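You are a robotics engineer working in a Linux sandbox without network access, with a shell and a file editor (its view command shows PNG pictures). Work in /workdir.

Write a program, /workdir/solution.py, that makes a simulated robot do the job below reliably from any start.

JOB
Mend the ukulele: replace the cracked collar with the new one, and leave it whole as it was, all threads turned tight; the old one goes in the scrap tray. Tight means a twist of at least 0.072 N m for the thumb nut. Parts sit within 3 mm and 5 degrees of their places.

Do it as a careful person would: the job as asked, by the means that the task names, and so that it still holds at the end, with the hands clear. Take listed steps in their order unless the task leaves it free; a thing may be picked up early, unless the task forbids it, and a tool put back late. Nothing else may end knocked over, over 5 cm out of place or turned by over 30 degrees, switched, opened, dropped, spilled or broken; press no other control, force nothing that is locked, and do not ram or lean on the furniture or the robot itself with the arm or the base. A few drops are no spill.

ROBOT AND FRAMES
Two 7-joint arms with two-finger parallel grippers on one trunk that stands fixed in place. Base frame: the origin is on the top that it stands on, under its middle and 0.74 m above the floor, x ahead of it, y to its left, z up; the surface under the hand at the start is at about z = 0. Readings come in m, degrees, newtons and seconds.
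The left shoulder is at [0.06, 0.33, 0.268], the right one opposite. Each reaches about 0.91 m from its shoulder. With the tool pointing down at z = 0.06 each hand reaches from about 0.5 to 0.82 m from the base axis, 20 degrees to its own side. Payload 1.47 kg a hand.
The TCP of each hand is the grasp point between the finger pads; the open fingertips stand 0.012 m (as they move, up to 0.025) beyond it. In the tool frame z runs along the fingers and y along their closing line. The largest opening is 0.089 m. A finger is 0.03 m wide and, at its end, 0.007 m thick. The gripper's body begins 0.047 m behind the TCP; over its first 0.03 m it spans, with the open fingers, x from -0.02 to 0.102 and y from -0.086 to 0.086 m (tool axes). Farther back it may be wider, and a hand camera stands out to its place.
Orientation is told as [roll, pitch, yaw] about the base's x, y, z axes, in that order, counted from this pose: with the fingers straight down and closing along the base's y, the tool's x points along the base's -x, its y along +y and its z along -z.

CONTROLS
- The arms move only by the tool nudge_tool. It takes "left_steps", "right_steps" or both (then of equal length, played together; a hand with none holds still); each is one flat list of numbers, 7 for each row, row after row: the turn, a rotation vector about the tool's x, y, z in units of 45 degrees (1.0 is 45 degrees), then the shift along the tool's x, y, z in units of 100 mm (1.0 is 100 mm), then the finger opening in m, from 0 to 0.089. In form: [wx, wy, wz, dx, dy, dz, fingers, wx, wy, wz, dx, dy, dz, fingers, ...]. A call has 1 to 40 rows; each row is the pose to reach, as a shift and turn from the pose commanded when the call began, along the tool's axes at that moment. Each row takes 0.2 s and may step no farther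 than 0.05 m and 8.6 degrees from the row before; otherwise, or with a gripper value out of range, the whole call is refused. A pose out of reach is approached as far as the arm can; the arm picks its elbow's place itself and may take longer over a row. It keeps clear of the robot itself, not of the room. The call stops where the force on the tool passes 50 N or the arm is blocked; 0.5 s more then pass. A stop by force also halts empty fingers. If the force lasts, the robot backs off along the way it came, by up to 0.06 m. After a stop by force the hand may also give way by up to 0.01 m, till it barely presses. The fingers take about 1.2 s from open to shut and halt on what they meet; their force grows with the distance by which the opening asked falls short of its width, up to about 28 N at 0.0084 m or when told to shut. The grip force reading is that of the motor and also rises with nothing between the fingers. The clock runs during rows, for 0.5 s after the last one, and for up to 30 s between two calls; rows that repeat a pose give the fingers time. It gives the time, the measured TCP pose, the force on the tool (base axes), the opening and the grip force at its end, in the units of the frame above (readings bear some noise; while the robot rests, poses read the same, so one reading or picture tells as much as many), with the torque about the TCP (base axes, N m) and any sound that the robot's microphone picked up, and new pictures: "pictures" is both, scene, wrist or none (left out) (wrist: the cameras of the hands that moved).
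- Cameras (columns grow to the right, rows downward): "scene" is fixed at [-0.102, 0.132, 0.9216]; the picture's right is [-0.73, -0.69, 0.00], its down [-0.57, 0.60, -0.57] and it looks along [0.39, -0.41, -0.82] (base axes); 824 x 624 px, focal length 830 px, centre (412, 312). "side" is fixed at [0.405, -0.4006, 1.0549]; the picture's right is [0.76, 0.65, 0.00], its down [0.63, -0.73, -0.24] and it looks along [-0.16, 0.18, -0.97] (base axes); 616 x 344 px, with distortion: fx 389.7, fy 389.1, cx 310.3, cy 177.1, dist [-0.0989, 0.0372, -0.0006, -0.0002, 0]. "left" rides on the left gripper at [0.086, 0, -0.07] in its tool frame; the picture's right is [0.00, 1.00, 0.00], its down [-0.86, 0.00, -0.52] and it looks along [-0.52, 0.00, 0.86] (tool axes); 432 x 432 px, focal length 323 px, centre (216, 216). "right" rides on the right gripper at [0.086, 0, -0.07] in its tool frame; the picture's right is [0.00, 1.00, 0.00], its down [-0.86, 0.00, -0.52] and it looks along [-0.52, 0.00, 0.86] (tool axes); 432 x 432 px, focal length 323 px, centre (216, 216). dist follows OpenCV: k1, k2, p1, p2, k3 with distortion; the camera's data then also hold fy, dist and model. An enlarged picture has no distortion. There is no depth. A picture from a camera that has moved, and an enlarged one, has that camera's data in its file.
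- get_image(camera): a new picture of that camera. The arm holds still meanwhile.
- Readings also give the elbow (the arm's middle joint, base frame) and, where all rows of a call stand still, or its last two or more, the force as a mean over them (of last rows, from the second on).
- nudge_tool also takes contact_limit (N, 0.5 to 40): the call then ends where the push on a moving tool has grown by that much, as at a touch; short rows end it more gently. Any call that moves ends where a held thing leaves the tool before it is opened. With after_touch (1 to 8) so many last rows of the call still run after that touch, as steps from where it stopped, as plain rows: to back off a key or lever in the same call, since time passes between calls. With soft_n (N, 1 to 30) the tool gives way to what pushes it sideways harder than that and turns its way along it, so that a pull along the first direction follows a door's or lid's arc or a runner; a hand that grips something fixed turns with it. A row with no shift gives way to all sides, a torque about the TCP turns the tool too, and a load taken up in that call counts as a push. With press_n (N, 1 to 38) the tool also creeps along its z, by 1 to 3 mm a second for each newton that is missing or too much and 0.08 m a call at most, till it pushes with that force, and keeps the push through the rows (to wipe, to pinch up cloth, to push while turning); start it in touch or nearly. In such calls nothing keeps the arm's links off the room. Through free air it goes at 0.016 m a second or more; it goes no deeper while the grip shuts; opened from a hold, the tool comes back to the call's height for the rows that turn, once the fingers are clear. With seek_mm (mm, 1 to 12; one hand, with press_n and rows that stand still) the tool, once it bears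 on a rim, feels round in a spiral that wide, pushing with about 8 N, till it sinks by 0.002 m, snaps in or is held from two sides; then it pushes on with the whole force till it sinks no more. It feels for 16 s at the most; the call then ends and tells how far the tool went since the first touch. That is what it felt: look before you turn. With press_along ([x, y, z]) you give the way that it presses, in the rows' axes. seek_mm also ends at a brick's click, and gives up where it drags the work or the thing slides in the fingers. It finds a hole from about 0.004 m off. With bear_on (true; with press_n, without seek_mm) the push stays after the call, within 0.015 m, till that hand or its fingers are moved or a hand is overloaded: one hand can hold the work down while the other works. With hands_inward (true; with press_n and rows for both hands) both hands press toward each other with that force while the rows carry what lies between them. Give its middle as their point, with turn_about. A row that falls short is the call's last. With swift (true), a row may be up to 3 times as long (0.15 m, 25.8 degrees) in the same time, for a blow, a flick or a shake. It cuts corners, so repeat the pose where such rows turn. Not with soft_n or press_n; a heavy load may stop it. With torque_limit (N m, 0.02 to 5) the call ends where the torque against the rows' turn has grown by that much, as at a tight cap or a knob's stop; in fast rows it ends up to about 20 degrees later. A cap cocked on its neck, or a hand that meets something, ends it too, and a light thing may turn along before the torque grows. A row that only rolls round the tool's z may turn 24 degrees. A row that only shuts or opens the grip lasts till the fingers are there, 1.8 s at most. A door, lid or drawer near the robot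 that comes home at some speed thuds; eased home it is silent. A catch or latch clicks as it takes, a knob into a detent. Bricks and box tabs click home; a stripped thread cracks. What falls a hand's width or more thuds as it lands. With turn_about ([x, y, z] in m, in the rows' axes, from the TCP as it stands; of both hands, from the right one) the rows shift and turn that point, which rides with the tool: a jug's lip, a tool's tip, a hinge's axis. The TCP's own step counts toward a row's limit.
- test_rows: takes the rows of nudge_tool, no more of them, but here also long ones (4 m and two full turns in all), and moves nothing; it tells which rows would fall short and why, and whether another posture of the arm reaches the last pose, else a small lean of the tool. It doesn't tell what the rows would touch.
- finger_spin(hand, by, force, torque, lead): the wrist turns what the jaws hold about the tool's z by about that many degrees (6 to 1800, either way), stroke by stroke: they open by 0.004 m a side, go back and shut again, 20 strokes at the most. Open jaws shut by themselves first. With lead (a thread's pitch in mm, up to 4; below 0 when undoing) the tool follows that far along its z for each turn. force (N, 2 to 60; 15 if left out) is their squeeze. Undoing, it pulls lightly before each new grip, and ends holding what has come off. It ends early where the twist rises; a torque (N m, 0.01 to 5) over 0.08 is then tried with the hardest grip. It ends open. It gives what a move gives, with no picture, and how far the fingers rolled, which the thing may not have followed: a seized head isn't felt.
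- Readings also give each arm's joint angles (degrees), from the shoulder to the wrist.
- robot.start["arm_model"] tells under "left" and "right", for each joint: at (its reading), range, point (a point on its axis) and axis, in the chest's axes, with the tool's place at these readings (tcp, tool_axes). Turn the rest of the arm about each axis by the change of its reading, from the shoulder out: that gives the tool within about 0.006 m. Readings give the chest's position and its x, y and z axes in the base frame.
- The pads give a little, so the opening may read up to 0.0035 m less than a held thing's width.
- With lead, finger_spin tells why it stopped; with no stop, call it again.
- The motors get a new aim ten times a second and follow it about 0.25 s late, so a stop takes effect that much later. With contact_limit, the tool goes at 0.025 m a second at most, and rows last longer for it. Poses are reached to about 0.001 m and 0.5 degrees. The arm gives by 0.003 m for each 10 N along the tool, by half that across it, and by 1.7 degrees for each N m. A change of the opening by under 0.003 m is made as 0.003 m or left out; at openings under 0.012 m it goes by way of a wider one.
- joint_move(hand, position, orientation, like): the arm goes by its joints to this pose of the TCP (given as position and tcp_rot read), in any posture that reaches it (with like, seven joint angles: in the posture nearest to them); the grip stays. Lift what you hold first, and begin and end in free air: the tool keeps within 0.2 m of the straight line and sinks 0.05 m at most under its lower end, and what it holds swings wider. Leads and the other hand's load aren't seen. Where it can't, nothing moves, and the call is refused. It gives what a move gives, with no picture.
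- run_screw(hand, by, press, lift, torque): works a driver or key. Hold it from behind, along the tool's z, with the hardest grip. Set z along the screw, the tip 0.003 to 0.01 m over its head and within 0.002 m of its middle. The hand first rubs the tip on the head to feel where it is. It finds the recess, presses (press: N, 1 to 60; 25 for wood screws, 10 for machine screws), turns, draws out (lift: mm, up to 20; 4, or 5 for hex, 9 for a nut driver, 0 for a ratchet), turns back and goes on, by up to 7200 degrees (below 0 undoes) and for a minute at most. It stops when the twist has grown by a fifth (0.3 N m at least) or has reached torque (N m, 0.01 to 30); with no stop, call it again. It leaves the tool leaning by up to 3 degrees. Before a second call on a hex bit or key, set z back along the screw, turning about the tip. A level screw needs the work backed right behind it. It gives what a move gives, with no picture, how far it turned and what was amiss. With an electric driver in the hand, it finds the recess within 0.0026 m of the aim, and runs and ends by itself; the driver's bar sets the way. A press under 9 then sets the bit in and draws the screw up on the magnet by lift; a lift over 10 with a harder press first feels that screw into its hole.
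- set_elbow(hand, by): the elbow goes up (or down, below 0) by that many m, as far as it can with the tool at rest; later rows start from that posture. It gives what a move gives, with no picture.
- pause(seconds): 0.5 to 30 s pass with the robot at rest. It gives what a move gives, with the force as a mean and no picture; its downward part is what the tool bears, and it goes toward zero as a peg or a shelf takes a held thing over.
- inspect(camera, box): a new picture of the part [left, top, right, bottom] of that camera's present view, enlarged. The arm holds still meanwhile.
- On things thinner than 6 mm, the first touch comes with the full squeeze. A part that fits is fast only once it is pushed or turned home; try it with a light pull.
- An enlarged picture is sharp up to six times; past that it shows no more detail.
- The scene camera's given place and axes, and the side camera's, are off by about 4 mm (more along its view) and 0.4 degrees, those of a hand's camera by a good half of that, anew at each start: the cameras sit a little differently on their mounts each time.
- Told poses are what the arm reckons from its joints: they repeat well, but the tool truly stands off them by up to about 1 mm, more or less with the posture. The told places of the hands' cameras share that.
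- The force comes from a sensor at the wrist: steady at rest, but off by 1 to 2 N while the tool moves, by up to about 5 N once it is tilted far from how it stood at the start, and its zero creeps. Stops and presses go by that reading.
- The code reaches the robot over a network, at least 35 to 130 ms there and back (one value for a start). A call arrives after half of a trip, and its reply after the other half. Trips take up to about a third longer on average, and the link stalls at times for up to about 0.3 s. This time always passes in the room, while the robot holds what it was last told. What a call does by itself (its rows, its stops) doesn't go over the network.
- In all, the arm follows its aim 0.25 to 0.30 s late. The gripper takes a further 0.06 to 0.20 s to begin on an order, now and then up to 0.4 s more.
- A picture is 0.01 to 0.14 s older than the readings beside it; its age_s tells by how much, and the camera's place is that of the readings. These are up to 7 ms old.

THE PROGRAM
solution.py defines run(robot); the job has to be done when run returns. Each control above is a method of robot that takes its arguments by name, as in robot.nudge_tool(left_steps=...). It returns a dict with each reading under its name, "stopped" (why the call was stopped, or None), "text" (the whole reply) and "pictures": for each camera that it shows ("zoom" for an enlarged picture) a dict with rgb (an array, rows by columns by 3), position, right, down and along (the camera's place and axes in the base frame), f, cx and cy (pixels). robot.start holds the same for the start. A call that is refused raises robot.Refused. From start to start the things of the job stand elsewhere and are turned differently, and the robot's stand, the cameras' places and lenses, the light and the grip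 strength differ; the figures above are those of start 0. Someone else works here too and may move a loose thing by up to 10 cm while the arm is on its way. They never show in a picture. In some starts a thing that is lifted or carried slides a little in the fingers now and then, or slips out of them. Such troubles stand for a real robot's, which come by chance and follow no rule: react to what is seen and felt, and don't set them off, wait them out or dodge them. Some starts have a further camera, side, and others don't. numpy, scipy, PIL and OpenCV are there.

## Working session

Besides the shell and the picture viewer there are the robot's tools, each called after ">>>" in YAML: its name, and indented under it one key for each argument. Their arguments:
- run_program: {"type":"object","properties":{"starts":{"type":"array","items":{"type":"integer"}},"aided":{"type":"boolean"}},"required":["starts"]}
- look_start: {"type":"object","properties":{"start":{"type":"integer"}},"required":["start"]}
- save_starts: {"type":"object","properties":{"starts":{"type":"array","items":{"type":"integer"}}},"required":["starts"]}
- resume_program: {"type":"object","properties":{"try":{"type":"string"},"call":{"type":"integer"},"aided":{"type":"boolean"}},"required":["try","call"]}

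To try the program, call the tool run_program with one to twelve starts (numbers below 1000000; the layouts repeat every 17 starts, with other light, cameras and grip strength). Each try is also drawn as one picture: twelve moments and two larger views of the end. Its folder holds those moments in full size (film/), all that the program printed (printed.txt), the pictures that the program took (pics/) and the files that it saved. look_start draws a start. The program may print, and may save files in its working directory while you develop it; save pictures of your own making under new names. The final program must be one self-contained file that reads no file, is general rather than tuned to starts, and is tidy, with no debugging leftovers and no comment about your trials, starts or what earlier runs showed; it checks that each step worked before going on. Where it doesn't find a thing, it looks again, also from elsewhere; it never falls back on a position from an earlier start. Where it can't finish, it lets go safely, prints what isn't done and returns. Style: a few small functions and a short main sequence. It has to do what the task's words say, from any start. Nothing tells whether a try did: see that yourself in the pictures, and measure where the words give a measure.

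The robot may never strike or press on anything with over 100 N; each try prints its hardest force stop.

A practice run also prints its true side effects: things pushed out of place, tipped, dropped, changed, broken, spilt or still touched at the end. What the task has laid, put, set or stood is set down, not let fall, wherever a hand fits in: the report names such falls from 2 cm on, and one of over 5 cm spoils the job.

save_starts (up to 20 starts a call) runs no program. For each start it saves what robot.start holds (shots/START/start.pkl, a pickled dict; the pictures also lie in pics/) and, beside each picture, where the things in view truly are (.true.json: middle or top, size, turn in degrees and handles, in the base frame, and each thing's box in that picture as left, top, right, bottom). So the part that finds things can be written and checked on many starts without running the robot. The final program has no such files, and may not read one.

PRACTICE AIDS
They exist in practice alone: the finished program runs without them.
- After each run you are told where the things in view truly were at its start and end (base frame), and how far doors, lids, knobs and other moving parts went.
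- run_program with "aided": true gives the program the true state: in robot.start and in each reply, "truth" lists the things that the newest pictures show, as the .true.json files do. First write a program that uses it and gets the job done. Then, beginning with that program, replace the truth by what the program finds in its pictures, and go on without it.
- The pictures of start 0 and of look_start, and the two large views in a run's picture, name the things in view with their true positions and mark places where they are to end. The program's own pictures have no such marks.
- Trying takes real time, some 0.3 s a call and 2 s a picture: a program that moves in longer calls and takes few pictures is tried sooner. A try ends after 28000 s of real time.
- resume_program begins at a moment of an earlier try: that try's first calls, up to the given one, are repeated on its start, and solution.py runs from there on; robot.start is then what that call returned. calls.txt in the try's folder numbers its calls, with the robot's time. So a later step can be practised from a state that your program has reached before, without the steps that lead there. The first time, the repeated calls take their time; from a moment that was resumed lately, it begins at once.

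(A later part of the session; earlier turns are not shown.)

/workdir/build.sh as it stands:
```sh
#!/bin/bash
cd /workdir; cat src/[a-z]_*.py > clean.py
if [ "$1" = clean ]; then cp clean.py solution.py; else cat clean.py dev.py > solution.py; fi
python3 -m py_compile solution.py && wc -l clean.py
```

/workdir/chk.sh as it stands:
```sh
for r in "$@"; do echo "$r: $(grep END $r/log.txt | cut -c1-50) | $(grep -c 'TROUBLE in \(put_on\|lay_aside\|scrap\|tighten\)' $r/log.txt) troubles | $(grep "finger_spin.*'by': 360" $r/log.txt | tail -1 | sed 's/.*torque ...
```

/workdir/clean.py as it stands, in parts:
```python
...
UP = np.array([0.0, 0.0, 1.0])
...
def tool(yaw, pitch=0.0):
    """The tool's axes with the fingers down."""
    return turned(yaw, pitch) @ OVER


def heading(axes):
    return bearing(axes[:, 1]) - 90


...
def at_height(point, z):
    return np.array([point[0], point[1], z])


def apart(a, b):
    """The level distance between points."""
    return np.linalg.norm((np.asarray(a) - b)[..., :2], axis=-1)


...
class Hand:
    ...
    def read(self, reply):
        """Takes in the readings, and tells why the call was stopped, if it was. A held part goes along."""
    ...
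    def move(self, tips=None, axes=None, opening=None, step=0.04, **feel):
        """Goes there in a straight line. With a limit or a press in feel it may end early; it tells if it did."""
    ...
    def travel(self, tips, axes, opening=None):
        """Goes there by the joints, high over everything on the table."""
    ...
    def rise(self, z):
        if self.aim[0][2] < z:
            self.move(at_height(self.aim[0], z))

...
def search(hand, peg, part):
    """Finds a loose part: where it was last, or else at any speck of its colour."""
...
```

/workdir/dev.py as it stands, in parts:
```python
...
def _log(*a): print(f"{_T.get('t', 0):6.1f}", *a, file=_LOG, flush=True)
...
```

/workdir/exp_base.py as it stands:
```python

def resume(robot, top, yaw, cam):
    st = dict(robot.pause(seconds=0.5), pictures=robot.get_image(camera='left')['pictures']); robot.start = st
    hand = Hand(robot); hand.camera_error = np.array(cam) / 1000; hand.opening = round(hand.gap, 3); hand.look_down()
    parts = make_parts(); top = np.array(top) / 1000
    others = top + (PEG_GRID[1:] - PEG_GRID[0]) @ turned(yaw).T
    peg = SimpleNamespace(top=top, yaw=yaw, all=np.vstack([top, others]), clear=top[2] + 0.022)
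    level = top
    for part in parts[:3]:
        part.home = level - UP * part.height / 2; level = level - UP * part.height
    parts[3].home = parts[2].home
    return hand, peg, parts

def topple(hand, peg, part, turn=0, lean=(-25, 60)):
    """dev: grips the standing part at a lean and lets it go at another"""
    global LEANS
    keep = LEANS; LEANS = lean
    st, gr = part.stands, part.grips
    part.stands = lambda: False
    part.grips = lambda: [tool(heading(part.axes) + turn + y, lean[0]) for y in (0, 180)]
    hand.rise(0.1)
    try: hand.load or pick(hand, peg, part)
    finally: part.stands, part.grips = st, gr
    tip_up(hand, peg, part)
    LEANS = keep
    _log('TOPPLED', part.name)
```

>>> run_program:
  starts: [108,109,110,111,112,113]

```text
start 108: the program ran to its end; ended at 733 s after 241 calls; force stops 0; side effects: none; picture: runs/047_start108/film.png
truly, at the start (base frame, m): collar middle [0.287, 0.066, 0.009], turned -95.0 degrees; peg button middle [0.194, -0.171, 0.06], turned -90.0 degrees; collar middle [0.236, -0.171, 0.047], turned -90.0 degrees; peg button middle [0.236, -0.171, 0.06], turned -90.0 degrees; collar middle [0.194, -0.12, 0.047], turned -90.0 degrees; peg button middle [0.194, -0.12, 0.06], turned -90.0 degrees; collar middle [0.236, -0.12, 0.047], turned -90.0 degrees; peg button middle [0.236, -0.12, 0.06], turned -90.0 degrees; thumb nut middle [0.194, -0.171, 0.073], turned -90.0 degrees; thumb nut middle [0.236, -0.171, 0.073], turned -90.0 degrees; thumb nut middle [0.194, -0.12, 0.073], turned -90.0 degrees; thumb nut middle [0.236, -0.12, 0.073], turned -90.0 degrees; cracked collar middle [0.194, -0.171, 0.047], turned -90.0 degrees; koa scrap top [0.344, -0.117, 0.004], turned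 71.0 degrees; leaflet middle [0.532, -0.248, 0.133], turned -95.0 degrees; scrap tray middle [0.344, -0.117, 0.01], turned 71.0 degrees
truly, at the end (base frame, m): collar middle [0.194, -0.172, 0.047], turned -102.0 degrees; peg button middle [0.194, -0.171, 0.06], turned -91.0 degrees; collar middle [0.236, -0.171, 0.047], turned -90.0 degrees; peg button middle [0.236, -0.171, 0.06], turned -90.0 degrees; collar middle [0.194, -0.12, 0.047], turned -90.0 degrees; peg button middle [0.194, -0.12, 0.06], turned -90.0 degrees; collar middle [0.236, -0.12, 0.047], turned -90.0 degrees; peg button middle [0.236, -0.12, 0.06], turned -90.0 degrees; thumb nut middle [0.194, -0.171, 0.073], turned -95.0 degrees; thumb nut middle [0.236, -0.171, 0.073], turned -90.0 degrees; thumb nut middle [0.194, -0.12, 0.073], turned -90.0 degrees; thumb nut middle [0.236, -0.12, 0.073], turned -90.0 degrees; cracked collar middle [0.344, -0.116, 0.009], turned 93.0 degrees; koa scrap top [0.344, -0.117, 0.004], turned 71.0 degrees; scrap tray middle [0.344, -0.117, 0.01], turned 71.0 degrees; wax tin middle [0.255, -0.755, 0.017], turned -102.0 degrees

start 109: the program ran to its end; ended at 680 s after 238 calls; force stops 0; side effects: none; picture: runs/047_start109/film.png
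truly, at the start (base frame, m): collar middle [0.173, -0.08, 0.009], turned -84.0 degrees; peg button middle [0.294, -0.171, 0.06], turned -90.0 degrees; collar middle [0.336, -0.171, 0.047], turned -90.0 degrees; peg button middle [0.336, -0.171, 0.06], turned -90.0 degrees; collar middle [0.294, -0.12, 0.047], turned -90.0 degrees; peg button middle [0.294, -0.12, 0.06], turned -90.0 degrees; collar middle [0.336, -0.12, 0.047], turned -90.0 degrees; peg button middle [0.336, -0.12, 0.06], turned -90.0 degrees; thumb nut middle [0.294, -0.171, 0.073], turned -90.0 degrees; thumb nut middle [0.336, -0.171, 0.073], turned -90.0 degrees; thumb nut middle [0.294, -0.12, 0.073], turned -90.0 degrees; thumb nut middle [0.336, -0.12, 0.073], turned -90.0 degrees; cracked collar middle [0.294, -0.171, 0.047], turned -90.0 degrees; koa scrap top [0.437, -0.121, 0.004], turned 35.0 degrees; scrap tray middle [0.437, -0.121, 0.01], turned 35.0 degrees; leaflet middle [0.615, -0.225, 0.133], turned -91.0 degrees
truly, at the end (base frame, m): collar middle [0.294, -0.171, 0.047], turned -67.0 degrees; peg button middle [0.294, -0.171, 0.06], turned -90.0 degrees; collar middle [0.336, -0.171, 0.047], turned -90.0 degrees; peg button middle [0.336, -0.171, 0.06], turned -90.0 degrees; collar middle [0.294, -0.12, 0.047], turned -90.0 degrees; peg button middle [0.294, -0.12, 0.06], turned -90.0 degrees; collar middle [0.336, -0.12, 0.047], turned -90.0 degrees; peg button middle [0.336, -0.12, 0.06], turned -90.0 degrees; thumb nut middle [0.294, -0.171, 0.073], turned -2.0 degrees; thumb nut middle [0.336, -0.171, 0.073], turned -90.0 degrees; thumb nut middle [0.294, -0.12, 0.073], turned -90.0 degrees; thumb nut middle [0.336, -0.12, 0.073], turned -90.0 degrees; cracked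 collar middle [0.438, -0.121, 0.009], turned 45.0 degrees; koa scrap top [0.437, -0.121, 0.004], turned 35.0 degrees; wax tin middle [0.355, -0.755, 0.017], turned -102.0 degrees; blue tray middle [0.173, -0.08, 0.005], turned -84.0 degrees

start 110: the program ran to its end; ended at 686 s after 238 calls; force stops 0; side effects: none; picture: runs/047_start110/film.png
truly, at the start (base frame, m): collar middle [0.15, 0.015, 0.009], turned -77.0 degrees; peg button middle [0.244, -0.171, 0.06], turned -90.0 degrees; collar middle [0.286, -0.171, 0.047], turned -90.0 degrees; peg button middle [0.286, -0.171, 0.06], turned -90.0 degrees; collar middle [0.244, -0.12, 0.047], turned -90.0 degrees; peg button middle [0.244, -0.12, 0.06], turned -90.0 degrees; collar middle [0.286, -0.12, 0.047], turned -90.0 degrees; peg button middle [0.286, -0.12, 0.06], turned -90.0 degrees; thumb nut middle [0.244, -0.171, 0.073], turned -90.0 degrees; thumb nut middle [0.286, -0.171, 0.073], turned -90.0 degrees; thumb nut middle [0.244, -0.12, 0.073], turned -90.0 degrees; thumb nut middle [0.286, -0.12, 0.073], turned -90.0 degrees; cracked collar middle [0.244, -0.171, 0.047], turned -90.0 degrees; koa scrap top [0.377, -0.194, 0.004], turned 90.0 degrees; scrap tray middle [0.377, -0.194, 0.01], turned 90.0 degrees; leaflet middle [0.551, -0.207, 0.133], turned -96.0 degrees
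truly, at the end (base frame, m): collar middle [0.244, -0.171, 0.047], turned 97.0 degrees; peg button middle [0.244, -0.171, 0.06], turned -90.0 degrees; collar middle [0.286, -0.171, 0.047], turned -90.0 degrees; peg button middle [0.286, -0.171, 0.06], turned -90.0 degrees; collar middle [0.244, -0.12, 0.047], turned -90.0 degrees; peg button middle [0.244, -0.12, 0.06], turned -90.0 degrees; collar middle [0.286, -0.12, 0.047], turned -90.0 degrees; peg button middle [0.286, -0.12, 0.06], turned -90.0 degrees; thumb nut middle [0.244, -0.171, 0.073], turned 29.0 degrees; thumb nut middle [0.286, -0.171, 0.073], turned -90.0 degrees; thumb nut middle [0.244, -0.12, 0.073], turned -90.0 degrees; thumb nut middle [0.286, -0.12, 0.073], turned -90.0 degrees; cracked collar middle [0.377, -0.194, 0.009], turned 72.0 degrees; koa scrap top [0.377, -0.194, 0.004], turned 90.0 degrees; wax tin middle [0.305, -0.755, 0.017], turned -102.0 degrees; scrap tray middle [0.377, -0.194, 0.01], turned 90.0 degrees

start 111: the program ran to its end; ended at 723 s after 248 calls; force stops 0; side effects: none; picture: runs/047_start111/film.png
truly, at the start (base frame, m): collar middle [0.215, 0.111, 0.009], turned -70.0 degrees; peg button middle [0.244, -0.121, 0.06], turned -90.0 degrees; collar middle [0.286, -0.121, 0.047], turned -90.0 degrees; peg button middle [0.286, -0.121, 0.06], turned -90.0 degrees; collar middle [0.244, -0.07, 0.047], turned -90.0 degrees; peg button middle [0.244, -0.07, 0.06], turned -90.0 degrees; collar middle [0.286, -0.07, 0.047], turned -90.0 degrees; peg button middle [0.286, -0.07, 0.06], turned -90.0 degrees; thumb nut middle [0.244, -0.121, 0.073], turned -90.0 degrees; thumb nut middle [0.286, -0.121, 0.073], turned -90.0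 degrees; thumb nut middle [0.244, -0.07, 0.073], turned -90.0 degrees; thumb nut middle [0.286, -0.07, 0.073], turned -90.0 degrees; cracked collar middle [0.244, -0.121, 0.047], turned -90.0 degrees; koa scrap top [0.372, 0.068, 0.004], turned -110.0 degrees; scrap tray middle [0.372, 0.068, 0.01], turned -110.0 degrees; leaflet middle [0.557, -0.123, 0.133], turned -93.0 degrees
truly, at the end (base frame, m): collar middle [0.244, -0.121, 0.047], turned -72.0 degrees; peg button middle [0.244, -0.121, 0.06], turned -89.0 degrees; collar middle [0.286, -0.121, 0.047], turned -90.0 degrees; peg button middle [0.286, -0.121, 0.06], turned -90.0 degrees; collar middle [0.244, -0.07, 0.047], turned -90.0 degrees; peg button middle [0.244, -0.07, 0.06], turned -90.0 degrees; collar middle [0.286, -0.07, 0.047], turned -90.0 degrees; peg button middle [0.286, -0.07, 0.06], turned -90.0 degrees; thumb nut middle [0.244, -0.121, 0.073], turned 70.0 degrees; thumb nut middle [0.286, -0.121, 0.073], turned -90.0 degrees; thumb nut middle [0.244, -0.07, 0.073], turned -90.0 degrees; thumb nut middle [0.286, -0.07, 0.073], turned -90.0 degrees; cracked collar middle [0.371, 0.063, 0.009], turned -108.0 degrees; koa scrap top [0.372, 0.068, 0.004], turned -110.0 degrees; wax tin middle [0.305, -0.705, 0.017], turned -102.0 degrees; scrap tray middle [0.372, 0.068, 0.01], turned -110.0 degrees

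start 112: the program ran to its end; ended at 690 s after 241 calls; force stops 0; side effects: none; picture: runs/047_start112/film.png
truly, at the start (base frame, m): collar middle [0.368, 0.02, 0.009], turned -128.0 degrees; peg button middle [0.294, -0.171, 0.06], turned -90.0 degrees; collar middle [0.336, -0.171, 0.047], turned -90.0 degrees; peg button middle [0.336, -0.171, 0.06], turned -90.0 degrees; collar middle [0.294, -0.12, 0.047], turned -90.0 degrees; peg button middle [0.294, -0.12, 0.06], turned -90.0 degrees; collar middle [0.336, -0.12, 0.047], turned -90.0 degrees; peg button middle [0.336, -0.12, 0.06], turned -90.0 degrees; thumb nut middle [0.294, -0.171, 0.073], turned -90.0 degrees; thumb nut middle [0.336, -0.171, 0.073], turned -90.0 degrees; thumb nut middle [0.294, -0.12, 0.073], turned -90.0 degrees; thumb nut middle [0.336, -0.12, 0.073], turned -90.0 degrees; cracked collar middle [0.294, -0.171, 0.047], turned -90.0 degrees; koa scrap top [0.398, -0.149, 0.004], turned 91.0 degrees; leaflet middle [0.589, -0.208, 0.133], turned -84.0 degrees; blue tray middle [0.368, 0.02, 0.005], turned -128.0 degrees
truly, at the end (base frame, m): collar middle [0.294, -0.172, 0.047], turned -113.0 degrees; peg button middle [0.294, -0.171, 0.06], turned -91.0 degrees; collar middle [0.336, -0.171, 0.047], turned -90.0 degrees; peg button middle [0.336, -0.171, 0.06], turned -90.0 degrees; collar middle [0.294, -0.12, 0.047], turned -90.0 degrees; peg button middle [0.294, -0.12, 0.06], turned -90.0 degrees; collar middle [0.336, -0.12, 0.047], turned -90.0 degrees; peg button middle [0.336, -0.12, 0.06], turned -90.0 degrees; thumb nut middle [0.294, -0.171, 0.073], turned 60.0 degrees; thumb nut middle [0.336, -0.171, 0.073], turned -90.0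 degrees; thumb nut middle [0.294, -0.12, 0.073], turned -90.0 degrees; thumb nut middle [0.336, -0.12, 0.073], turned -90.0 degrees; cracked collar middle [0.397, -0.15, 0.009], turned 96.0 degrees; koa scrap top [0.398, -0.149, 0.004], turned 91.0 degrees; wax tin middle [0.355, -0.755, 0.017], turned -102.0 degrees; blue tray middle [0.368, 0.02, 0.005], turned -128.0 degrees

start 113: the program ran to its end; ended at 677 s after 235 calls; force stops 0; side effects: none; picture: runs/047_start113/film.png
truly, at the start (base frame, m): collar middle [0.235, -0.008, 0.009], turned -112.0 degrees; peg button middle [0.294, -0.171, 0.06], turned -90.0 degrees; collar middle [0.336, -0.171, 0.047], turned -90.0 degrees; peg button middle [0.336, -0.171, 0.06], turned -90.0 degrees; collar middle [0.294, -0.12, 0.047], turned -90.0 degrees; peg button middle [0.294, -0.12, 0.06], turned -90.0 degrees; collar middle [0.336, -0.12, 0.047], turned -90.0 degrees; peg button middle [0.336, -0.12, 0.06], turned -90.0 degrees; thumb nut middle [0.294, -0.171, 0.073], turned -90.0 degrees; thumb nut middle [0.336, -0.171, 0.073], turned -90.0 degrees; thumb nut middle [0.294, -0.12, 0.073], turned -90.0 degrees; thumb nut middle [0.336, -0.12, 0.073], turned -90.0 degrees; cracked collar middle [0.294, -0.171, 0.047], turned -90.0 degrees; koa scrap top [0.423, -0.076, 0.004], turned 95.0 degrees; leaflet middle [0.609, -0.13, 0.133], turned -97.0 degrees; scrap tray middle [0.423, -0.076, 0.01], turned 95.0 degrees
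truly, at the end (base frame, m): collar middle [0.294, -0.171, 0.047], turned -98.0 degrees; peg button middle [0.294, -0.171, 0.06], turned -89.0 degrees; collar middle [0.336, -0.171, 0.047], turned -90.0 degrees; peg button middle [0.336, -0.171, 0.06], turned -90.0 degrees; collar middle [0.294, -0.12, 0.047], turned -90.0 degrees; peg button middle [0.294, -0.12, 0.06], turned -90.0 degrees; collar middle [0.336, -0.12, 0.047], turned -90.0 degrees; peg button middle [0.336, -0.12, 0.06], turned -90.0 degrees; thumb nut middle [0.294, -0.171, 0.073], turned 68.0 degrees; thumb nut middle [0.336, -0.171, 0.073], turned -90.0 degrees; thumb nut middle [0.294, -0.12, 0.073], turned -90.0 degrees; thumb nut middle [0.336, -0.12, 0.073], turned -90.0 degrees; cracked collar middle [0.423, -0.077, 0.009], turned 100.0 degrees; koa scrap top [0.423, -0.076, 0.004], turned 95.0 degrees; wax tin middle [0.355, -0.755, 0.017], turned -102.0 degrees; blue tray middle [0.235, -0.008, 0.005], turned -112.0 degrees
```

```bash
cd /workdir; bash chk.sh runs/047_*; cp solution.py sol_dev_keep.py; tail -1 runs/047_start108/calls.txt; grep "   peg" runs/047_start108/log.txt; cat > ex27.py <<'EOF'
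def _run0(robot):
    import re
    hand, peg, (nut, button, old, new) = resume(robot, TOP, 0, CAM)
    hand.travel(peg.top + 0.012 * UP, tool(0), 0.03)
    tips = at_height(peg.top, nut.home[2] - 0.001)
    hand.move(tips, step=0.005); hand.move(opening=0)
    def nutyaw():
        d = robot.get_image(camera='left')
        return [t['yaw'] for t in d['truth'] if t['name'] == 'thumb nut' and apart(t['centre'], peg.top) < 0.005]
    t0 = np.array(robot.pause(seconds=1)['left_wrist_torque'])
    for turn in np.arange(0, 9, 0.75):
        hand.move(tips, tool(-turn)); d = robot.pause(seconds=0.6)
        _log('TW', turn, d['left_tcp_rot'], round(d['left_wrist_torque'][2] - t0[2], 3), nutyaw(), d['left_grip_force'])
        if abs(d['left_wrist_torque'][2] - t0[2]) > 0.14: break
    hand.move(opening=0.03); hand.rise(0.2)
EOF
python3 - <<'EOF'
import re
l=[l for l in open('runs/047_start108/log.txt') if '   peg' in l][0]
m=re.search(r'peg (\[.*?\]) yaw \S+ cam (\[.*?\])',l)
open('solution.py','w').write(''.join(open(f).read() for f in('clean.py','dev.py','exp_base.py','ex27.py'))+f'TOP, CAM = {m[1]}, {m[2]}\n')
EOF
```

```text
runs/047_start108:  732.4 END elbow 0.503 wall 0.024038000000000007 | 0 troubles | 0.115 the twist at the wrist rose to the torque asked for
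runs/047_start109:  680.1 END elbow 0.47 wall 0.032451299999999995 | 0 troubles | 0.115 the twist at the wrist rose to the torque asked for
runs/047_start110:  685.7 END elbow 0.4531 wall 0.027572999999999997 | 0 troubles | 0.115 the twist at the wrist rose to the torque asked for
runs/047_start111:  722.4 END elbow 0.497 wall 0.024745000000000007 | 0 troubles | 0.115 the twist at the wrist rose to the torque asked for
runs/047_start112:  690.3 END elbow 0.471 wall 0.026088299999999988 | 0 troubles | 0.115 the twist at the wrist rose to the torque asked for
runs/047_start113:  677.1 END elbow 0.484 wall 0.02460359999999998 | 0 troubles | 0.115 the twist at the wrist rose to the torque asked for
241 732.6 s inspect
  42.1    peg [193.9, -171.2, 77.9] yaw -0.2 cam [1.9, 0.6, 2.3]
```

>>> resume_program:
  try: "047_start108"
  call: 241
  aided: true

```text
start 108: the program ran to its end; ended at 772 s after 46 calls; force stops 0; side effects: none; picture: runs/048_start108/film.png
truly, at the start (base frame, m): collar middle [0.287, 0.066, 0.009], turned -95.0 degrees; peg button middle [0.194, -0.171, 0.06], turned -90.0 degrees; collar middle [0.236, -0.171, 0.047], turned -90.0 degrees; peg button middle [0.236, -0.171, 0.06], turned -90.0 degrees; collar middle [0.194, -0.12, 0.047], turned -90.0 degrees; peg button middle [0.194, -0.12, 0.06], turned -90.0 degrees; collar middle [0.236, -0.12, 0.047], turned -90.0 degrees; peg button middle [0.236, -0.12, 0.06], turned -90.0 degrees; thumb nut middle [0.194, -0.171, 0.073], turned -90.0 degrees; thumb nut middle [0.236, -0.171, 0.073], turned -90.0 degrees; thumb nut middle [0.194, -0.12, 0.073], turned -90.0 degrees; thumb nut middle [0.236, -0.12, 0.073], turned -90.0 degrees; cracked collar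 middle [0.194, -0.171, 0.047], turned -90.0 degrees; koa scrap top [0.344, -0.117, 0.004], turned 71.0 degrees; leaflet middle [0.532, -0.248, 0.133], turned -95.0 degrees; scrap tray middle [0.344, -0.117, 0.01], turned 71.0 degrees
truly, at the end (base frame, m): collar middle [0.194, -0.172, 0.047], turned -103.0 degrees; peg button middle [0.194, -0.171, 0.06], turned -92.0 degrees; collar middle [0.236, -0.171, 0.047], turned -90.0 degrees; peg button middle [0.236, -0.171, 0.06], turned -90.0 degrees; collar middle [0.194, -0.12, 0.047], turned -90.0 degrees; peg button middle [0.194, -0.12, 0.06], turned -90.0 degrees; collar middle [0.236, -0.12, 0.047], turned -90.0 degrees; peg button middle [0.236, -0.12, 0.06], turned -90.0 degrees; thumb nut middle [0.194, -0.171, 0.073], turned -100.0 degrees; thumb nut middle [0.236, -0.171, 0.073], turned -90.0 degrees; thumb nut middle [0.194, -0.12, 0.073], turned -90.0 degrees; thumb nut middle [0.236, -0.12, 0.073], turned -90.0 degrees; cracked collar middle [0.344, -0.116, 0.009], turned 93.0 degrees; koa scrap top [0.344, -0.117, 0.004], turned 71.0 degrees; scrap tray middle [0.344, -0.117, 0.01], turned 71.0 degrees; blue tray middle [0.287, 0.066, 0.005], turned -95.0 degrees
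```

```bash
cd /workdir; grep "TW\|Error" runs/048_start108/log.txt | cut -c1-160; grep "finger_spin" runs/047_start108/log.txt | cut -c1-250
```

```text
 744.0 TW 0.0 [0.2, 0.0, 0.2] 0.01 [-95.0] 27.6
 746.3 TW 0.75 [0.2, 0.0, -0.7] 0.03 [-96.0] 28.2
 748.6 TW 1.5 [0.2, 0.0, -1.4] 0.03 [-96.0] 28.0
 750.9 TW 2.25 [0.2, 0.0, -2.1] 0.02 [-97.0] 27.9
 753.2 TW 3.0 [0.2, 0.0, -3.1] 0.03 [-98.0] 28.0
 755.5 TW 3.75 [0.2, 0.0, -3.5] 0.03 [-98.0] 27.8
 757.8 TW 4.5 [0.2, 0.0, -4.6] 0.03 [-98.0] 28.0
 760.1 TW 5.25 [0.2, 0.0, -5.0] 0.03 [-99.0] 28.4
 762.4 TW 6.0 [0.2, 0.0, -6.1] 0.03 [-99.0] 27.9
 764.7 TW 6.75 [0.2, 0.0, -6.5] 0.03 [-99.0] 27.9
 767.0 TW 7.5 [0.2, 0.0, -7.6] 0.03 [-100.0] 27.9
 769.3 TW 8.25 [0.2, 0.0, -8.0] 0.03 [-100.0] 28.0
 106.6 #48 finger_spin {'hand': 'left', 'by': -720, 'lead': -0.7, 'force': 30} -720.0 [193.9, -171.1, 100.2] [0.0, 0.4, 174.0] gap 0.0216 F [0.3, -0.1, 0.1] 
 169.9 #51 finger_spin {'hand': 'left', 'by': -720, 'lead': -0.7, 'force': 30} -720.0 [194.0, -171.1, 100.3] [0.2, -0.7, 174.1] gap 0.0216 F [0.2, -0.4, 0.0] 
 234.1 #54 finger_spin {'hand': 'left', 'by': -720, 'lead': -0.7, 'force': 30} -720.0 [193.9, -171.2, 100.6] [-0.3, -0.6, 174.4] gap 0.0216 F [0.3, -0.3, 0.0] 
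 255.0 #57 finger_spin {'hand': 'left', 'by': -720, 'lead': -0.7, 'force': 30} -270.0 [194.6, -171.3, 107.3] [-0.1, -0.2, -95.6] gap 0.0135 F [0.3, -0.5, -0.1] it has come off its thread and is still held
 554.8 #209 finger_spin {'hand': 'left', 'by': 360, 'lead': 0.7, 'force': 20, 'torque': 0.115} 360.0 [194.4, -171.2, 100.2] [0.4, 0.0, -0.5] gap 0.0203 F [0.4, -0.7, 0.7] 
 584.7 #212 finger_spin {'hand': 'left', 'by': 360, 'lead': 0.7, 'force': 20, 'torque': 0.115} 360.0 [194.3, -171.1, 98.9] [0.2, 0.1, -0.9] gap 0.0208 F [0.3, -0.8, 0.6] 
 614.4 #215 finger_spin {'hand': 'left', 'by': 360, 'lead': 0.7, 'force': 20, 'torque': 0.115} 360.0 [193.3, -171.1, 98.9] [0.2, -0.4, -0.8] gap 0.02 F [0.4, -0.6, 0.5] 
 644.1 #218 finger_spin {'hand': 'left', 'by': 360, 'lead': 0.7, 'force': 20, 'torque': 0.115} 360.0 [194.8, -171.9, 98.7] [0.0, 0.5, -1.0] gap 0.02 F [0.4, -0.5, 0.8] 
 673.8 #221 finger_spin {'hand': 'left', 'by': 360, 'lead': 0.7, 'force': 20, 'torque': 0.115} 360.0 [193.7, -171.3, 98.1] [0.2, -0.1, -1.0] gap 0.02 F [0.1, -0.4, 0.8] 
 703.9 #224 finger_spin {'hand': 'left', 'by': 360, 'lead': 0.7, 'force': 20, 'torque': 0.115} 360.0 [193.8, -171.2, 98.3] [0.0, -0.1, -1.4] gap 0.02 F [0.2, -0.4, 0.8] 
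 717.6 #227 finger_spin {'hand': 'left', 'by': 360, 'lead': 0.7, 'force': 20, 'torque': 0.115} 11.0 [193.8, -170.9, 99.2] [0.0, -0.1, -26.9] gap 0.02 F [0.3, -0.2, 0.8] the twist at the wrist rose to the torque asked for
```

```bash
cd /workdir; grep -l "torque" ex*.py lib0.py; for f in $(grep -l "torque" ex[0-9].py ex1[0-9].py); do echo "== $f"; cat $f | cut -c1-220 | head -30; done | head -120
```

```text
ex10.py
ex12.py
ex23.py
ex27.py
ex8.py
ex9.py
== ex8.py
def run(robot):
    L = Arm(robot, 'left'); L.grip = 0.03
    c = np.array([0.194, -0.121, 0.047]); R = rot(0)
    def fetch(p, z, name):
        L.go([p[0], p[1], 0.14], R, grip=0.034)
        for zz in (0.14, 0.10, 0.07, 0.05):
            d = L.go([p[0], p[1], zz], R, pictures='both'); q = [t for t in truth(d, name) if t[0][2] < 0.02]; print(zz, q)
            if q and np.linalg.norm(np.array(q[0][0][:2]) - p) > 0.003:
                return fetch(np.array(q[0][0][:2]), z, name)
        L.go([p[0], p[1], z], hold=2)
        d = L.go(grip=0, hold=3); short(d, 'grip')
        L.go([p[0], p[1], 0.14], R); L.go([c[0], c[1], 0.14]); L.go([c[0], c[1], 0.112], hold=2)
        print(L.p, truth(robot.get_image(camera='left'), name)[:1])
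        robot.inspect(camera='left', box=[146, 170, 286, 310])
    fetch(np.array([0.2808, 0.04]), 0.031, 'peg button')
    d = L.go(L.cp - [0, 0, 0.036], step=0.002, contact_limit=4); short(d, 'insert')
    robot.inspect(camera='scene', box=[390, 370, 450, 450])
    L.go(grip=0.03, hold=2); L.go([c[0], c[1], 0.14], R)
    fetch(np.array([0.2794, 0.0]), 0.027, 'thumb nut')
    d = L.go(L.cp - [0, 0, 0.02], step=0.001, contact_limit=3); short(d, 'insert')
    robot.inspect(camera='scene', box=[390, 370, 450, 450])
    print(truth(robot.get_image(camera='left'), 'thumb nut')[:1])
    for k in range(3):
        d = L.take(robot.finger_spin(hand='left', by=1800, lead=0.7, force=20, torque=0.1)); short(d, 'spin')
        d = robot.get_image(camera='left'); print(truth(d, 'thumb nut')[:1], truth(d, 'peg button')[:1])
        robot.inspect(camera='scene', box=[390, 370, 450, 450])
        if 'stopped' in L.d['text']: break
    print(L.d.keys())
== ex9.py
def run(robot):
    L = Arm(robot, 'left')
    d = L.go(grip=0, hold=3); short(d, 'grip')
    y0 = L.d['left_tcp_rot'][2]
    for k in range(1, 26):
        d = L.go(R=Rot.from_euler('z', -2 if k < 12 else -5, degrees=True).as_matrix() @ L.cR, hold=2, pictures='wrist' if k % 2 == 0 else 'none')
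        print(k, d['left_tcp_rot'][2], d['left_wrist_torque'][2], truth(d, 'thumb nut')[:1], d['stopped'], [l for l in d['text'].split('\n') if 'sound' in l or 'heard' in l])
== ex10.py
def run(robot):
    L = Arm(robot, 'left')
    def turn(by, lim, rate):
        y = L.d['left_tcp_rot'][2]; t0 = L.d['left_wrist_torque'][2]
        d = L.go(R=Rot.from_euler('z', by, degrees=True).as_matrix() @ L.cR, turn=rate, torque_limit=lim, pictures='wrist')
        print(lim, 'tool turned', round(d['left_tcp_rot'][2] - y, 1), 'T', t0, d['left_wrist_torque'][2], truth(d, 'thumb nut')[0][1], truth(d, 'peg button')[0][1], str(d['stopped'])[:30])
    L.go(grip=0, hold=3)
    for lim in (0.03, 0.05, 0.06, 0.07, 0.08, 0.09, 0.10, 0.11, 0.12, 0.14):
        turn(-19, lim, 0.5)
    L.go(grip=0.02, hold=2)
    for t in (0.12, 0.15, 0.2, 0.4):
        d = L.take(robot.finger_spin(hand='left', by=180, lead=0.7, force=60, torque=t)); print(t, d['fingers rolled'], d['strokes'], d['text'].split('\n')[-1], d['stopped'])
        d = robot.get_image(camera='left'); print(truth(d, 'thumb nut')[:1], truth(d, 'peg button')[:1])
== ex12.py
import pickle
LOG = open('log.txt', 'w'); SHOTS = []
def log(*a): print(*a, file=LOG, flush=True)
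TIP = 0.0255
def snap(robot, L, tag, P=None, half=0.02):
    c0 = robot.start['pictures']['left']
    R0 = Rot.from_euler('xyz', robot.start['left_tcp_rot'], degrees=True).as_matrix() @ DOWN
    M = L.R @ R0.T
    c = dict(c0, position=L.p + M @ (c0['position'] - robot.start['left_position']), right=M @ c0['right'], down=M @ c0['down'], along=M @ c0['along'])
    if P is None: box = [0, 0, 432, 432]
    else:
        u, v = project(c, P); h = max(36, half * c['f'] / ((np.array(P) - c['position']) @ c['along']))
        u, v = np.clip([u, v], h, 432 - h)
        box = [int(u - h), int(v - h), int(u + h), int(v + h)]
    d = robot.inspect(camera='left', box=box) if P is not None else robot.get_image(camera='left')
    pic = d['pictures']['zoom' if P is not None else 'left']
    SHOTS.append(dict(tag=tag, pic=pic, p=L.p.copy(), R=L.R.copy(), truth=d.get('truth'), P=P, gap=L.gap))
    return d
def near(d, name, p):
    q = sorted([t for t in d['truth'] if t['name'] == name], key=lambda t: np.linalg.norm(np.array(t['centre']) - p))
    return q[0] if q else None
def run(robot):
    try: job(robot)
    finally: pickle.dump(SHOTS, open('shots.pkl', 'wb'))
def job(robot):
    L = Arm(robot, 'left')
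    robot.joint_move(hand='right', position=[0.32, -0.71, 0.35], orientation=[0, 0, 35], like=[-55, 0, 0, 115, 0, 85, 90])
    L.go([0.3, -0.05, 0.33], rot(0, 31), grip=0.089); d = snap(robot, L, 'survey')
    T = {t['name']: t for t in d['truth']}
    c = np.array(T['cracked collar']['centre']); yaw = T['cracked collar']['yaw'] + 90; R = rot(yaw)
```

```bash
cd /workdir; for r in runs/00[0-9]_* runs/01[0-5]_*; do n=$(grep -c -i "twist\|torque" $r/printed.txt 2>/dev/null); [ "$n" != 0 ] && echo $r $n; done | head -20
```

```text
runs/002_start4 11
runs/003_start4 8
runs/004_start4 8
runs/005_start4 2
runs/006_start4 7
runs/007_start4 4
runs/008_start4 7
runs/009_start4 7
runs/010_start4 8
runs/011_start4 1
runs/012_start4 1
runs/013_start4 2
```

```bash
cd /workdir; for r in runs/009_start4 runs/010_start4 runs/011_start4 runs/012_start4; do echo == $r; diff -q <(tail -5 $r/solution.py) <(tail -5 ex9.py) >/dev/null && echo ex9; diff -q <(tail -5 $r/solution.py) <(tail -5 ex10.py) > /dev/null && echo ex10; cut -c1-170 $r/printed.txt | tail -26; done | tail -75
```

```text
== runs/010_start4
0.14 [([0.281, 0.04, 0.009], -90.0, 0)]
0.1 [([0.281, 0.04, 0.009], -90.0, 0)]
0.07 [([0.238, 0.029, 0.009], -90.0, 0)]
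0.14 [([0.188, 0.016, 0.009], -91.0, 0)]
0.14 [([0.188, 0.016, 0.009], -91.0, 0)]
0.1 [([0.188, 0.016, 0.009], -91.0, 0)]
0.07 [([0.188, 0.016, 0.009], -91.0, 0)]
0.05 [([0.188, 0.016, 0.009], -91.0, 0)]
grip time_s: 304.8 | position: [0.1888, 0.0158, 0.0316] | tcp_rot: [0.4, 0.0, 0.1] | force: [-0.5, 0.1, -0.2] | mean force: [-0.61, 0.32, -0.18] | wrist_torque: [-0.02, -
[ 0.1941 -0.121   0.1126] [([0.193, -0.121, 0.089], -90.0, 0)]
insert time_s: 312.9 | position: [0.1946, -0.1215, 0.0835] | tcp_rot: [0.4, 0.0, 0.1] | force: [-0.2, 0.9, 0.5] | wrist_torque: [-0.13, -0.05, 0.01] | finger_gap: 0.0123 
0.14 [([0.279, 0.0, 0.005], 79.0, 0)]
0.1 [([0.279, 0.0, 0.005], 79.0, 0)]
0.07 [([0.279, 0.0, 0.005], 79.0, 0)]
0.05 [([0.279, 0.0, 0.005], 79.0, 0)]
grip time_s: 324.1 | position: [0.2791, 0.0001, 0.0263] | tcp_rot: [-0.2, 0.0, 0.2] | force: [-0.2, 0.4, -0.2] | mean force: [-0.16, 0.46, -0.04] | wrist_torque: [-0.06, 
[ 0.1938 -0.1203  0.1117] [([0.194, -0.12, 0.09], 78.0, 0)]
insert time_s: 331.9 | position: [0.1939, -0.121, 0.0997] | tcp_rot: [-0.1, 0.0, -0.2] | force: [-0.7, -0.2, 0.4] | wrist_torque: [-0.06, -0.08, 0.01] | finger_gap: 0.013
[([0.194, -0.121, 0.078], 76.0, 0)]
spin time_s: 393.4 | position: [0.1941, -0.1206, 0.0975] | tcp_rot: [0.0, 0.1, -91.1] | force: [-0.2, 0.3, -0.2] | mean force: [-0.26, 0.44, -0.21] | wrist_torque: [-0.05
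[([0.194, -0.121, 0.076], 157.0, 0)] [([0.194, -0.121, 0.061], -90.0, 0)]
spin time_s: 453.5 | position: [0.1939, -0.122, 0.0968] | tcp_rot: [0.7, 0.1, -91.6] | force: [-0.7, 0.4, -0.3] | mean force: [-0.63, 0.31, -0.23] | wrist_torque: [-0.08,
[([0.194, -0.121, 0.074], -24.0, 0)] [([0.194, -0.121, 0.061], -90.0, 0)]
spin time_s: 488.6 | position: [0.1937, -0.1212, 0.0965] | tcp_rot: [-0.5, -0.1, 45.8] | force: [-0.5, 0.5, -0.5] | mean force: [-0.51, 0.54, -0.3] | wrist_torque: [-0.09
[([0.194, -0.121, 0.073], 68.0, 0)] [([0.194, -0.121, 0.06], -91.0, 0)]
dict_keys(['stopped', 'text', 'time_s', 'left_position', 'left_tcp_rot', 'left_force', 'left_mean force', 'left_wrist_torque', 'left_finger_gap', 'left_grip_force', 'left
== runs/011_start4
ex9
grip time_s: 490.9 | position: [0.1938, -0.1212, 0.0964] | tcp_rot: [-0.5, -0.1, 45.8] | force: [-0.7, 0.6, -0.6] | mean force: [-0.49, 0.67, -0.24] | wrist_torque: [-0.0
1 44.1 0.04 [([0.194, -0.121, 0.073], 67.0, 0)] None []
2 42.0 0.02 [([0.194, -0.121, 0.073], 65.0, 0)] None []
3 39.9 0.06 [([0.194, -0.121, 0.073], 63.0, 0)] None []
4 38.0 0.03 [([0.194, -0.121, 0.073], 62.0, 0)] None []
5 35.9 0.06 [([0.194, -0.121, 0.073], 60.0, 0)] None []
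6 34.0 0.04 [([0.194, -0.121, 0.073], 59.0, 0)] None []
7 32.1 0.09 [([0.194, -0.121, 0.073], 57.0, 0)] None []
8 30.1 0.06 [([0.194, -0.121, 0.073], 55.0, 0)] None []
9 28.2 0.04 [([0.194, -0.121, 0.073], 54.0, 0)] None []
10 26.2 0.08 [([0.194, -0.121, 0.073], 52.0, 0)] None []
11 24.3 0.07 [([0.194, -0.121, 0.073], 51.0, 0)] None []
12 19.1 0.12 [([0.194, -0.121, 0.073], 47.0, 0)] None []
13 14.2 0.1 [([0.194, -0.121, 0.073], 47.0, 0)] None []
14 9.2 0.06 [([0.194, -0.121, 0.073], 46.0, 0)] None []
15 4.1 0.01 [([0.194, -0.121, 0.073], 46.0, 0)] None []
16 -0.9 0.07 [([0.194, -0.121, 0.073], 46.0, 0)] None []
17 -5.9 0.05 [([0.194, -0.121, 0.073], 46.0, 0)] None []
18 -11.1 0.0 [([0.194, -0.121, 0.073], 46.0, 0)] None []
19 -16.0 -0.04 [([0.194, -0.121, 0.073], 46.0, 0)] None []
20 -20.8 0.05 [([0.194, -0.121, 0.073], 46.0, 0)] None []
21 -25.8 0.09 [([0.194, -0.121, 0.073], 45.0, 0)] None []
22 -30.9 0.13 [([0.194, -0.121, 0.073], 45.0, 0)] None []
23 -35.8 0.1 [([0.194, -0.121, 0.073], 44.0, 0)] None []
24 -41.0 0.07 [([0.194, -0.121, 0.073], 44.0, 0)] None []
25 -45.8 0.06 [([0.194, -0.121, 0.073], 44.0, 0)] None []
== runs/012_start4
Traceback (most recent call last):
  File "solution.py", line 71, in run
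    turn(-20, lim, 0.5)
    ~~~~^^^^^^^^^^^^^^^
  File "solution.py", line 67, in turn
    d = L.go(R=Rot.from_euler('z', by, degrees=True).as_matrix() @ L.cR, turn=rate, torque_limit=lim, pictures='wrist')
  File "solution.py", line 30, in go
    d = s.take(s.r.nudge_tool(**{s.side + '_steps': s.rows(p, R, s.grip, step, turn, hold)}, **kw))
               ~~~~~~~~~~~~~~^^^^^^^^^^^^^^^^^^^^^^^^^^^^^^^^^^^^^^^^^^^^^^^^^^^^^^^^^^^^^^^^^^^^^
Refused: steps must be a list of 7 to 280 entries
```

```bash
cd /workdir; cut -c1-260 runs/013_start4/printed.txt | tail -22; grep -h "twist" runs/010_start4/printed.txt | tail -1 | cut -c380-900
```

```text
0.03 tool turned -0.2 T 0.0 -0.02 68.0 -91.0 stopped in row 3 (left hand): 
0.05 tool turned -0.3 T -0.02 -0.03 68.0 -91.0 stopped in row 3 (left hand): 
0.06 tool turned -0.3 T -0.03 -0.05 68.0 -91.0 stopped in row 3 (left hand): 
0.07 tool turned -0.4 T -0.05 -0.02 67.0 -91.0 stopped in row 3 (left hand): 
0.08 tool turned -0.4 T -0.02 -0.05 67.0 -91.0 stopped in row 3 (left hand): 
0.09 tool turned -0.3 T -0.05 -0.02 67.0 -91.0 stopped in row 3 (left hand): 
0.1 tool turned -0.2 T -0.02 -0.02 67.0 -91.0 stopped in row 3 (left hand): 
0.11 tool turned -0.9 T -0.02 0.0 66.0 -91.0 stopped in row 3 (left hand): 
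0.12 tool turned -1.1 T 0.0 -0.03 65.0 -91.0 stopped in row 4 (left hand): 
0.14 tool turned -3.1 T -0.03 0.0 62.0 -91.0 stopped in row 7 (left hand): 
0.12 1.0 2 stopped: the twist at the wrist rose to the torque asked for the twist at the wrist rose to the torque asked for
[([0.194, -0.121, 0.073], 58.0, 0)] [([0.194, -0.121, 0.06], -91.0, 0)]
0.15 1.0 2 stopped: the twist at the wrist rose to the torque asked for the twist at the wrist rose to the torque asked for
[([0.194, -0.121, 0.073], 52.0, 0)] [([0.194, -0.121, 0.06], -91.0, 0)]
0.2 180.0 5 strokes: 5 None
[([0.194, -0.121, 0.073], 43.0, 0)] [([0.194, -0.121, 0.06], -93.0, 0)]
0.4 180.0 3 strokes: 3 None
[([0.194, -0.121, 0.073], 42.0, 0)] [([0.194, -0.121, 0.06], -93.0, 0)]
```

```bash
cd /workdir; python3 - <<'EOF'
s=open('ex27.py').read()
s=s[:s.index("    t0 = np.array")]+'''    for lim in 0.05, 0.072, 0.08, 0.09, 0.1, 0.11, 0.12, 0.14:
        y = heading(hand.axes)
        d = robot.nudge_tool(left_steps=[v for k in range(1, 21) for v in (0, 0, k * 0.5 / 45, 0, 0, 0, 0)], torque_limit=lim); hand.read(d)
        _log('TW', lim, 'hand turned', round(heading(hand.axes) - y, 1), 'nut', nutyaw(), (d['stopped'] or '')[:110])
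    hand.move(opening=0.03); hand.rise(0.2)
'''
open('ex27.py','w').write(s)
open('solution.py','w').write(''.join(open(f).read() for f in('clean.py','dev.py','exp_base.py','ex27.py'))+'TOP, CAM = [193.9, -171.2, 77.9], [1.9, 0.6, 2.3]\n')
EOF
```

```text
(no output)
```

>>> resume_program:
  try: "047_start108"
  call: 241
  aided: true

```text
start 108: the program ran to its end; ended at 753 s after 25 calls; force stops 0; side effects: none; picture: runs/049_start108/film.png
truly, at the start (base frame, m): collar middle [0.287, 0.066, 0.009], turned -95.0 degrees; peg button middle [0.194, -0.171, 0.06], turned -90.0 degrees; collar middle [0.236, -0.171, 0.047], turned -90.0 degrees; peg button middle [0.236, -0.171, 0.06], turned -90.0 degrees; collar middle [0.194, -0.12, 0.047], turned -90.0 degrees; peg button middle [0.194, -0.12, 0.06], turned -90.0 degrees; collar middle [0.236, -0.12, 0.047], turned -90.0 degrees; peg button middle [0.236, -0.12, 0.06], turned -90.0 degrees; thumb nut middle [0.194, -0.171, 0.073], turned -90.0 degrees; thumb nut middle [0.236, -0.171, 0.073], turned -90.0 degrees; thumb nut middle [0.194, -0.12, 0.073], turned -90.0 degrees; thumb nut middle [0.236, -0.12, 0.073], turned -90.0 degrees; cracked collar middle [0.194, -0.171, 0.047], turned -90.0 degrees; koa scrap top [0.344, -0.117, 0.004], turned 71.0 degrees; leaflet middle [0.532, -0.248, 0.133], turned -95.0 degrees; scrap tray middle [0.344, -0.117, 0.01], turned 71.0 degrees
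truly, at the end (base frame, m): collar middle [0.194, -0.172, 0.047], turned -102.0 degrees; peg button middle [0.194, -0.171, 0.06], turned -91.0 degrees; collar middle [0.236, -0.171, 0.047], turned -90.0 degrees; peg button middle [0.236, -0.171, 0.06], turned -90.0 degrees; collar middle [0.194, -0.12, 0.047], turned -90.0 degrees; peg button middle [0.194, -0.12, 0.06], turned -90.0 degrees; collar middle [0.236, -0.12, 0.047], turned -90.0 degrees; peg button middle [0.236, -0.12, 0.06], turned -90.0 degrees; thumb nut middle [0.194, -0.171, 0.073], turned -98.0 degrees; thumb nut middle [0.236, -0.171, 0.073], turned -90.0 degrees; thumb nut middle [0.194, -0.12, 0.073], turned -90.0 degrees; thumb nut middle [0.236, -0.12, 0.073], turned -90.0 degrees; cracked collar middle [0.344, -0.116, 0.009], turned 93.0 degrees; koa scrap top [0.344, -0.117, 0.004], turned 71.0 degrees; scrap tray middle [0.344, -0.117, 0.01], turned 71.0 degrees; blue tray middle [0.287, 0.066, 0.005], turned -95.0 degrees
```

```bash
cd /workdir; grep "TW\|Error" runs/049_start108/log.txt | cut -c1-200; ./build.sh
```

```text
 741.2 TW 0.05 hand turned -0.2 nut [-95.0] stopped in row 2 (left hand): the torque grew by the amount asked; the commanded pose is now the measured one
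 742.3 TW 0.072 hand turned -0.3 nut [-95.0] stopped in row 3 (left hand): the torque grew by the amount asked; the commanded pose is now the measured one
 743.5 TW 0.08 hand turned -0.3 nut [-96.0] stopped in row 3 (left hand): the torque grew by the amount asked; the commanded pose is now the measured one
 744.7 TW 0.09 hand turned -0.3 nut [-96.0] stopped in row 3 (left hand): the torque grew by the amount asked; the commanded pose is now the measured one
 745.9 TW 0.1 hand turned -0.3 nut [-97.0] stopped in row 3 (left hand): the torque grew by the amount asked; the commanded pose is now the measured one
 747.1 TW 0.11 hand turned -0.3 nut [-97.0] stopped in row 3 (left hand): the torque grew by the amount asked; the commanded pose is now the measured one
 748.5 TW 0.12 hand turned -0.3 nut [-98.0] stopped in row 3 (left hand): the torque grew by the amount asked; the commanded pose is now the measured one
 749.9 TW 0.14 hand turned -0.6 nut [-98.0] stopped in row 4 (left hand): the torque grew by the amount asked; the commanded pose is now the measured one
792 clean.py
```

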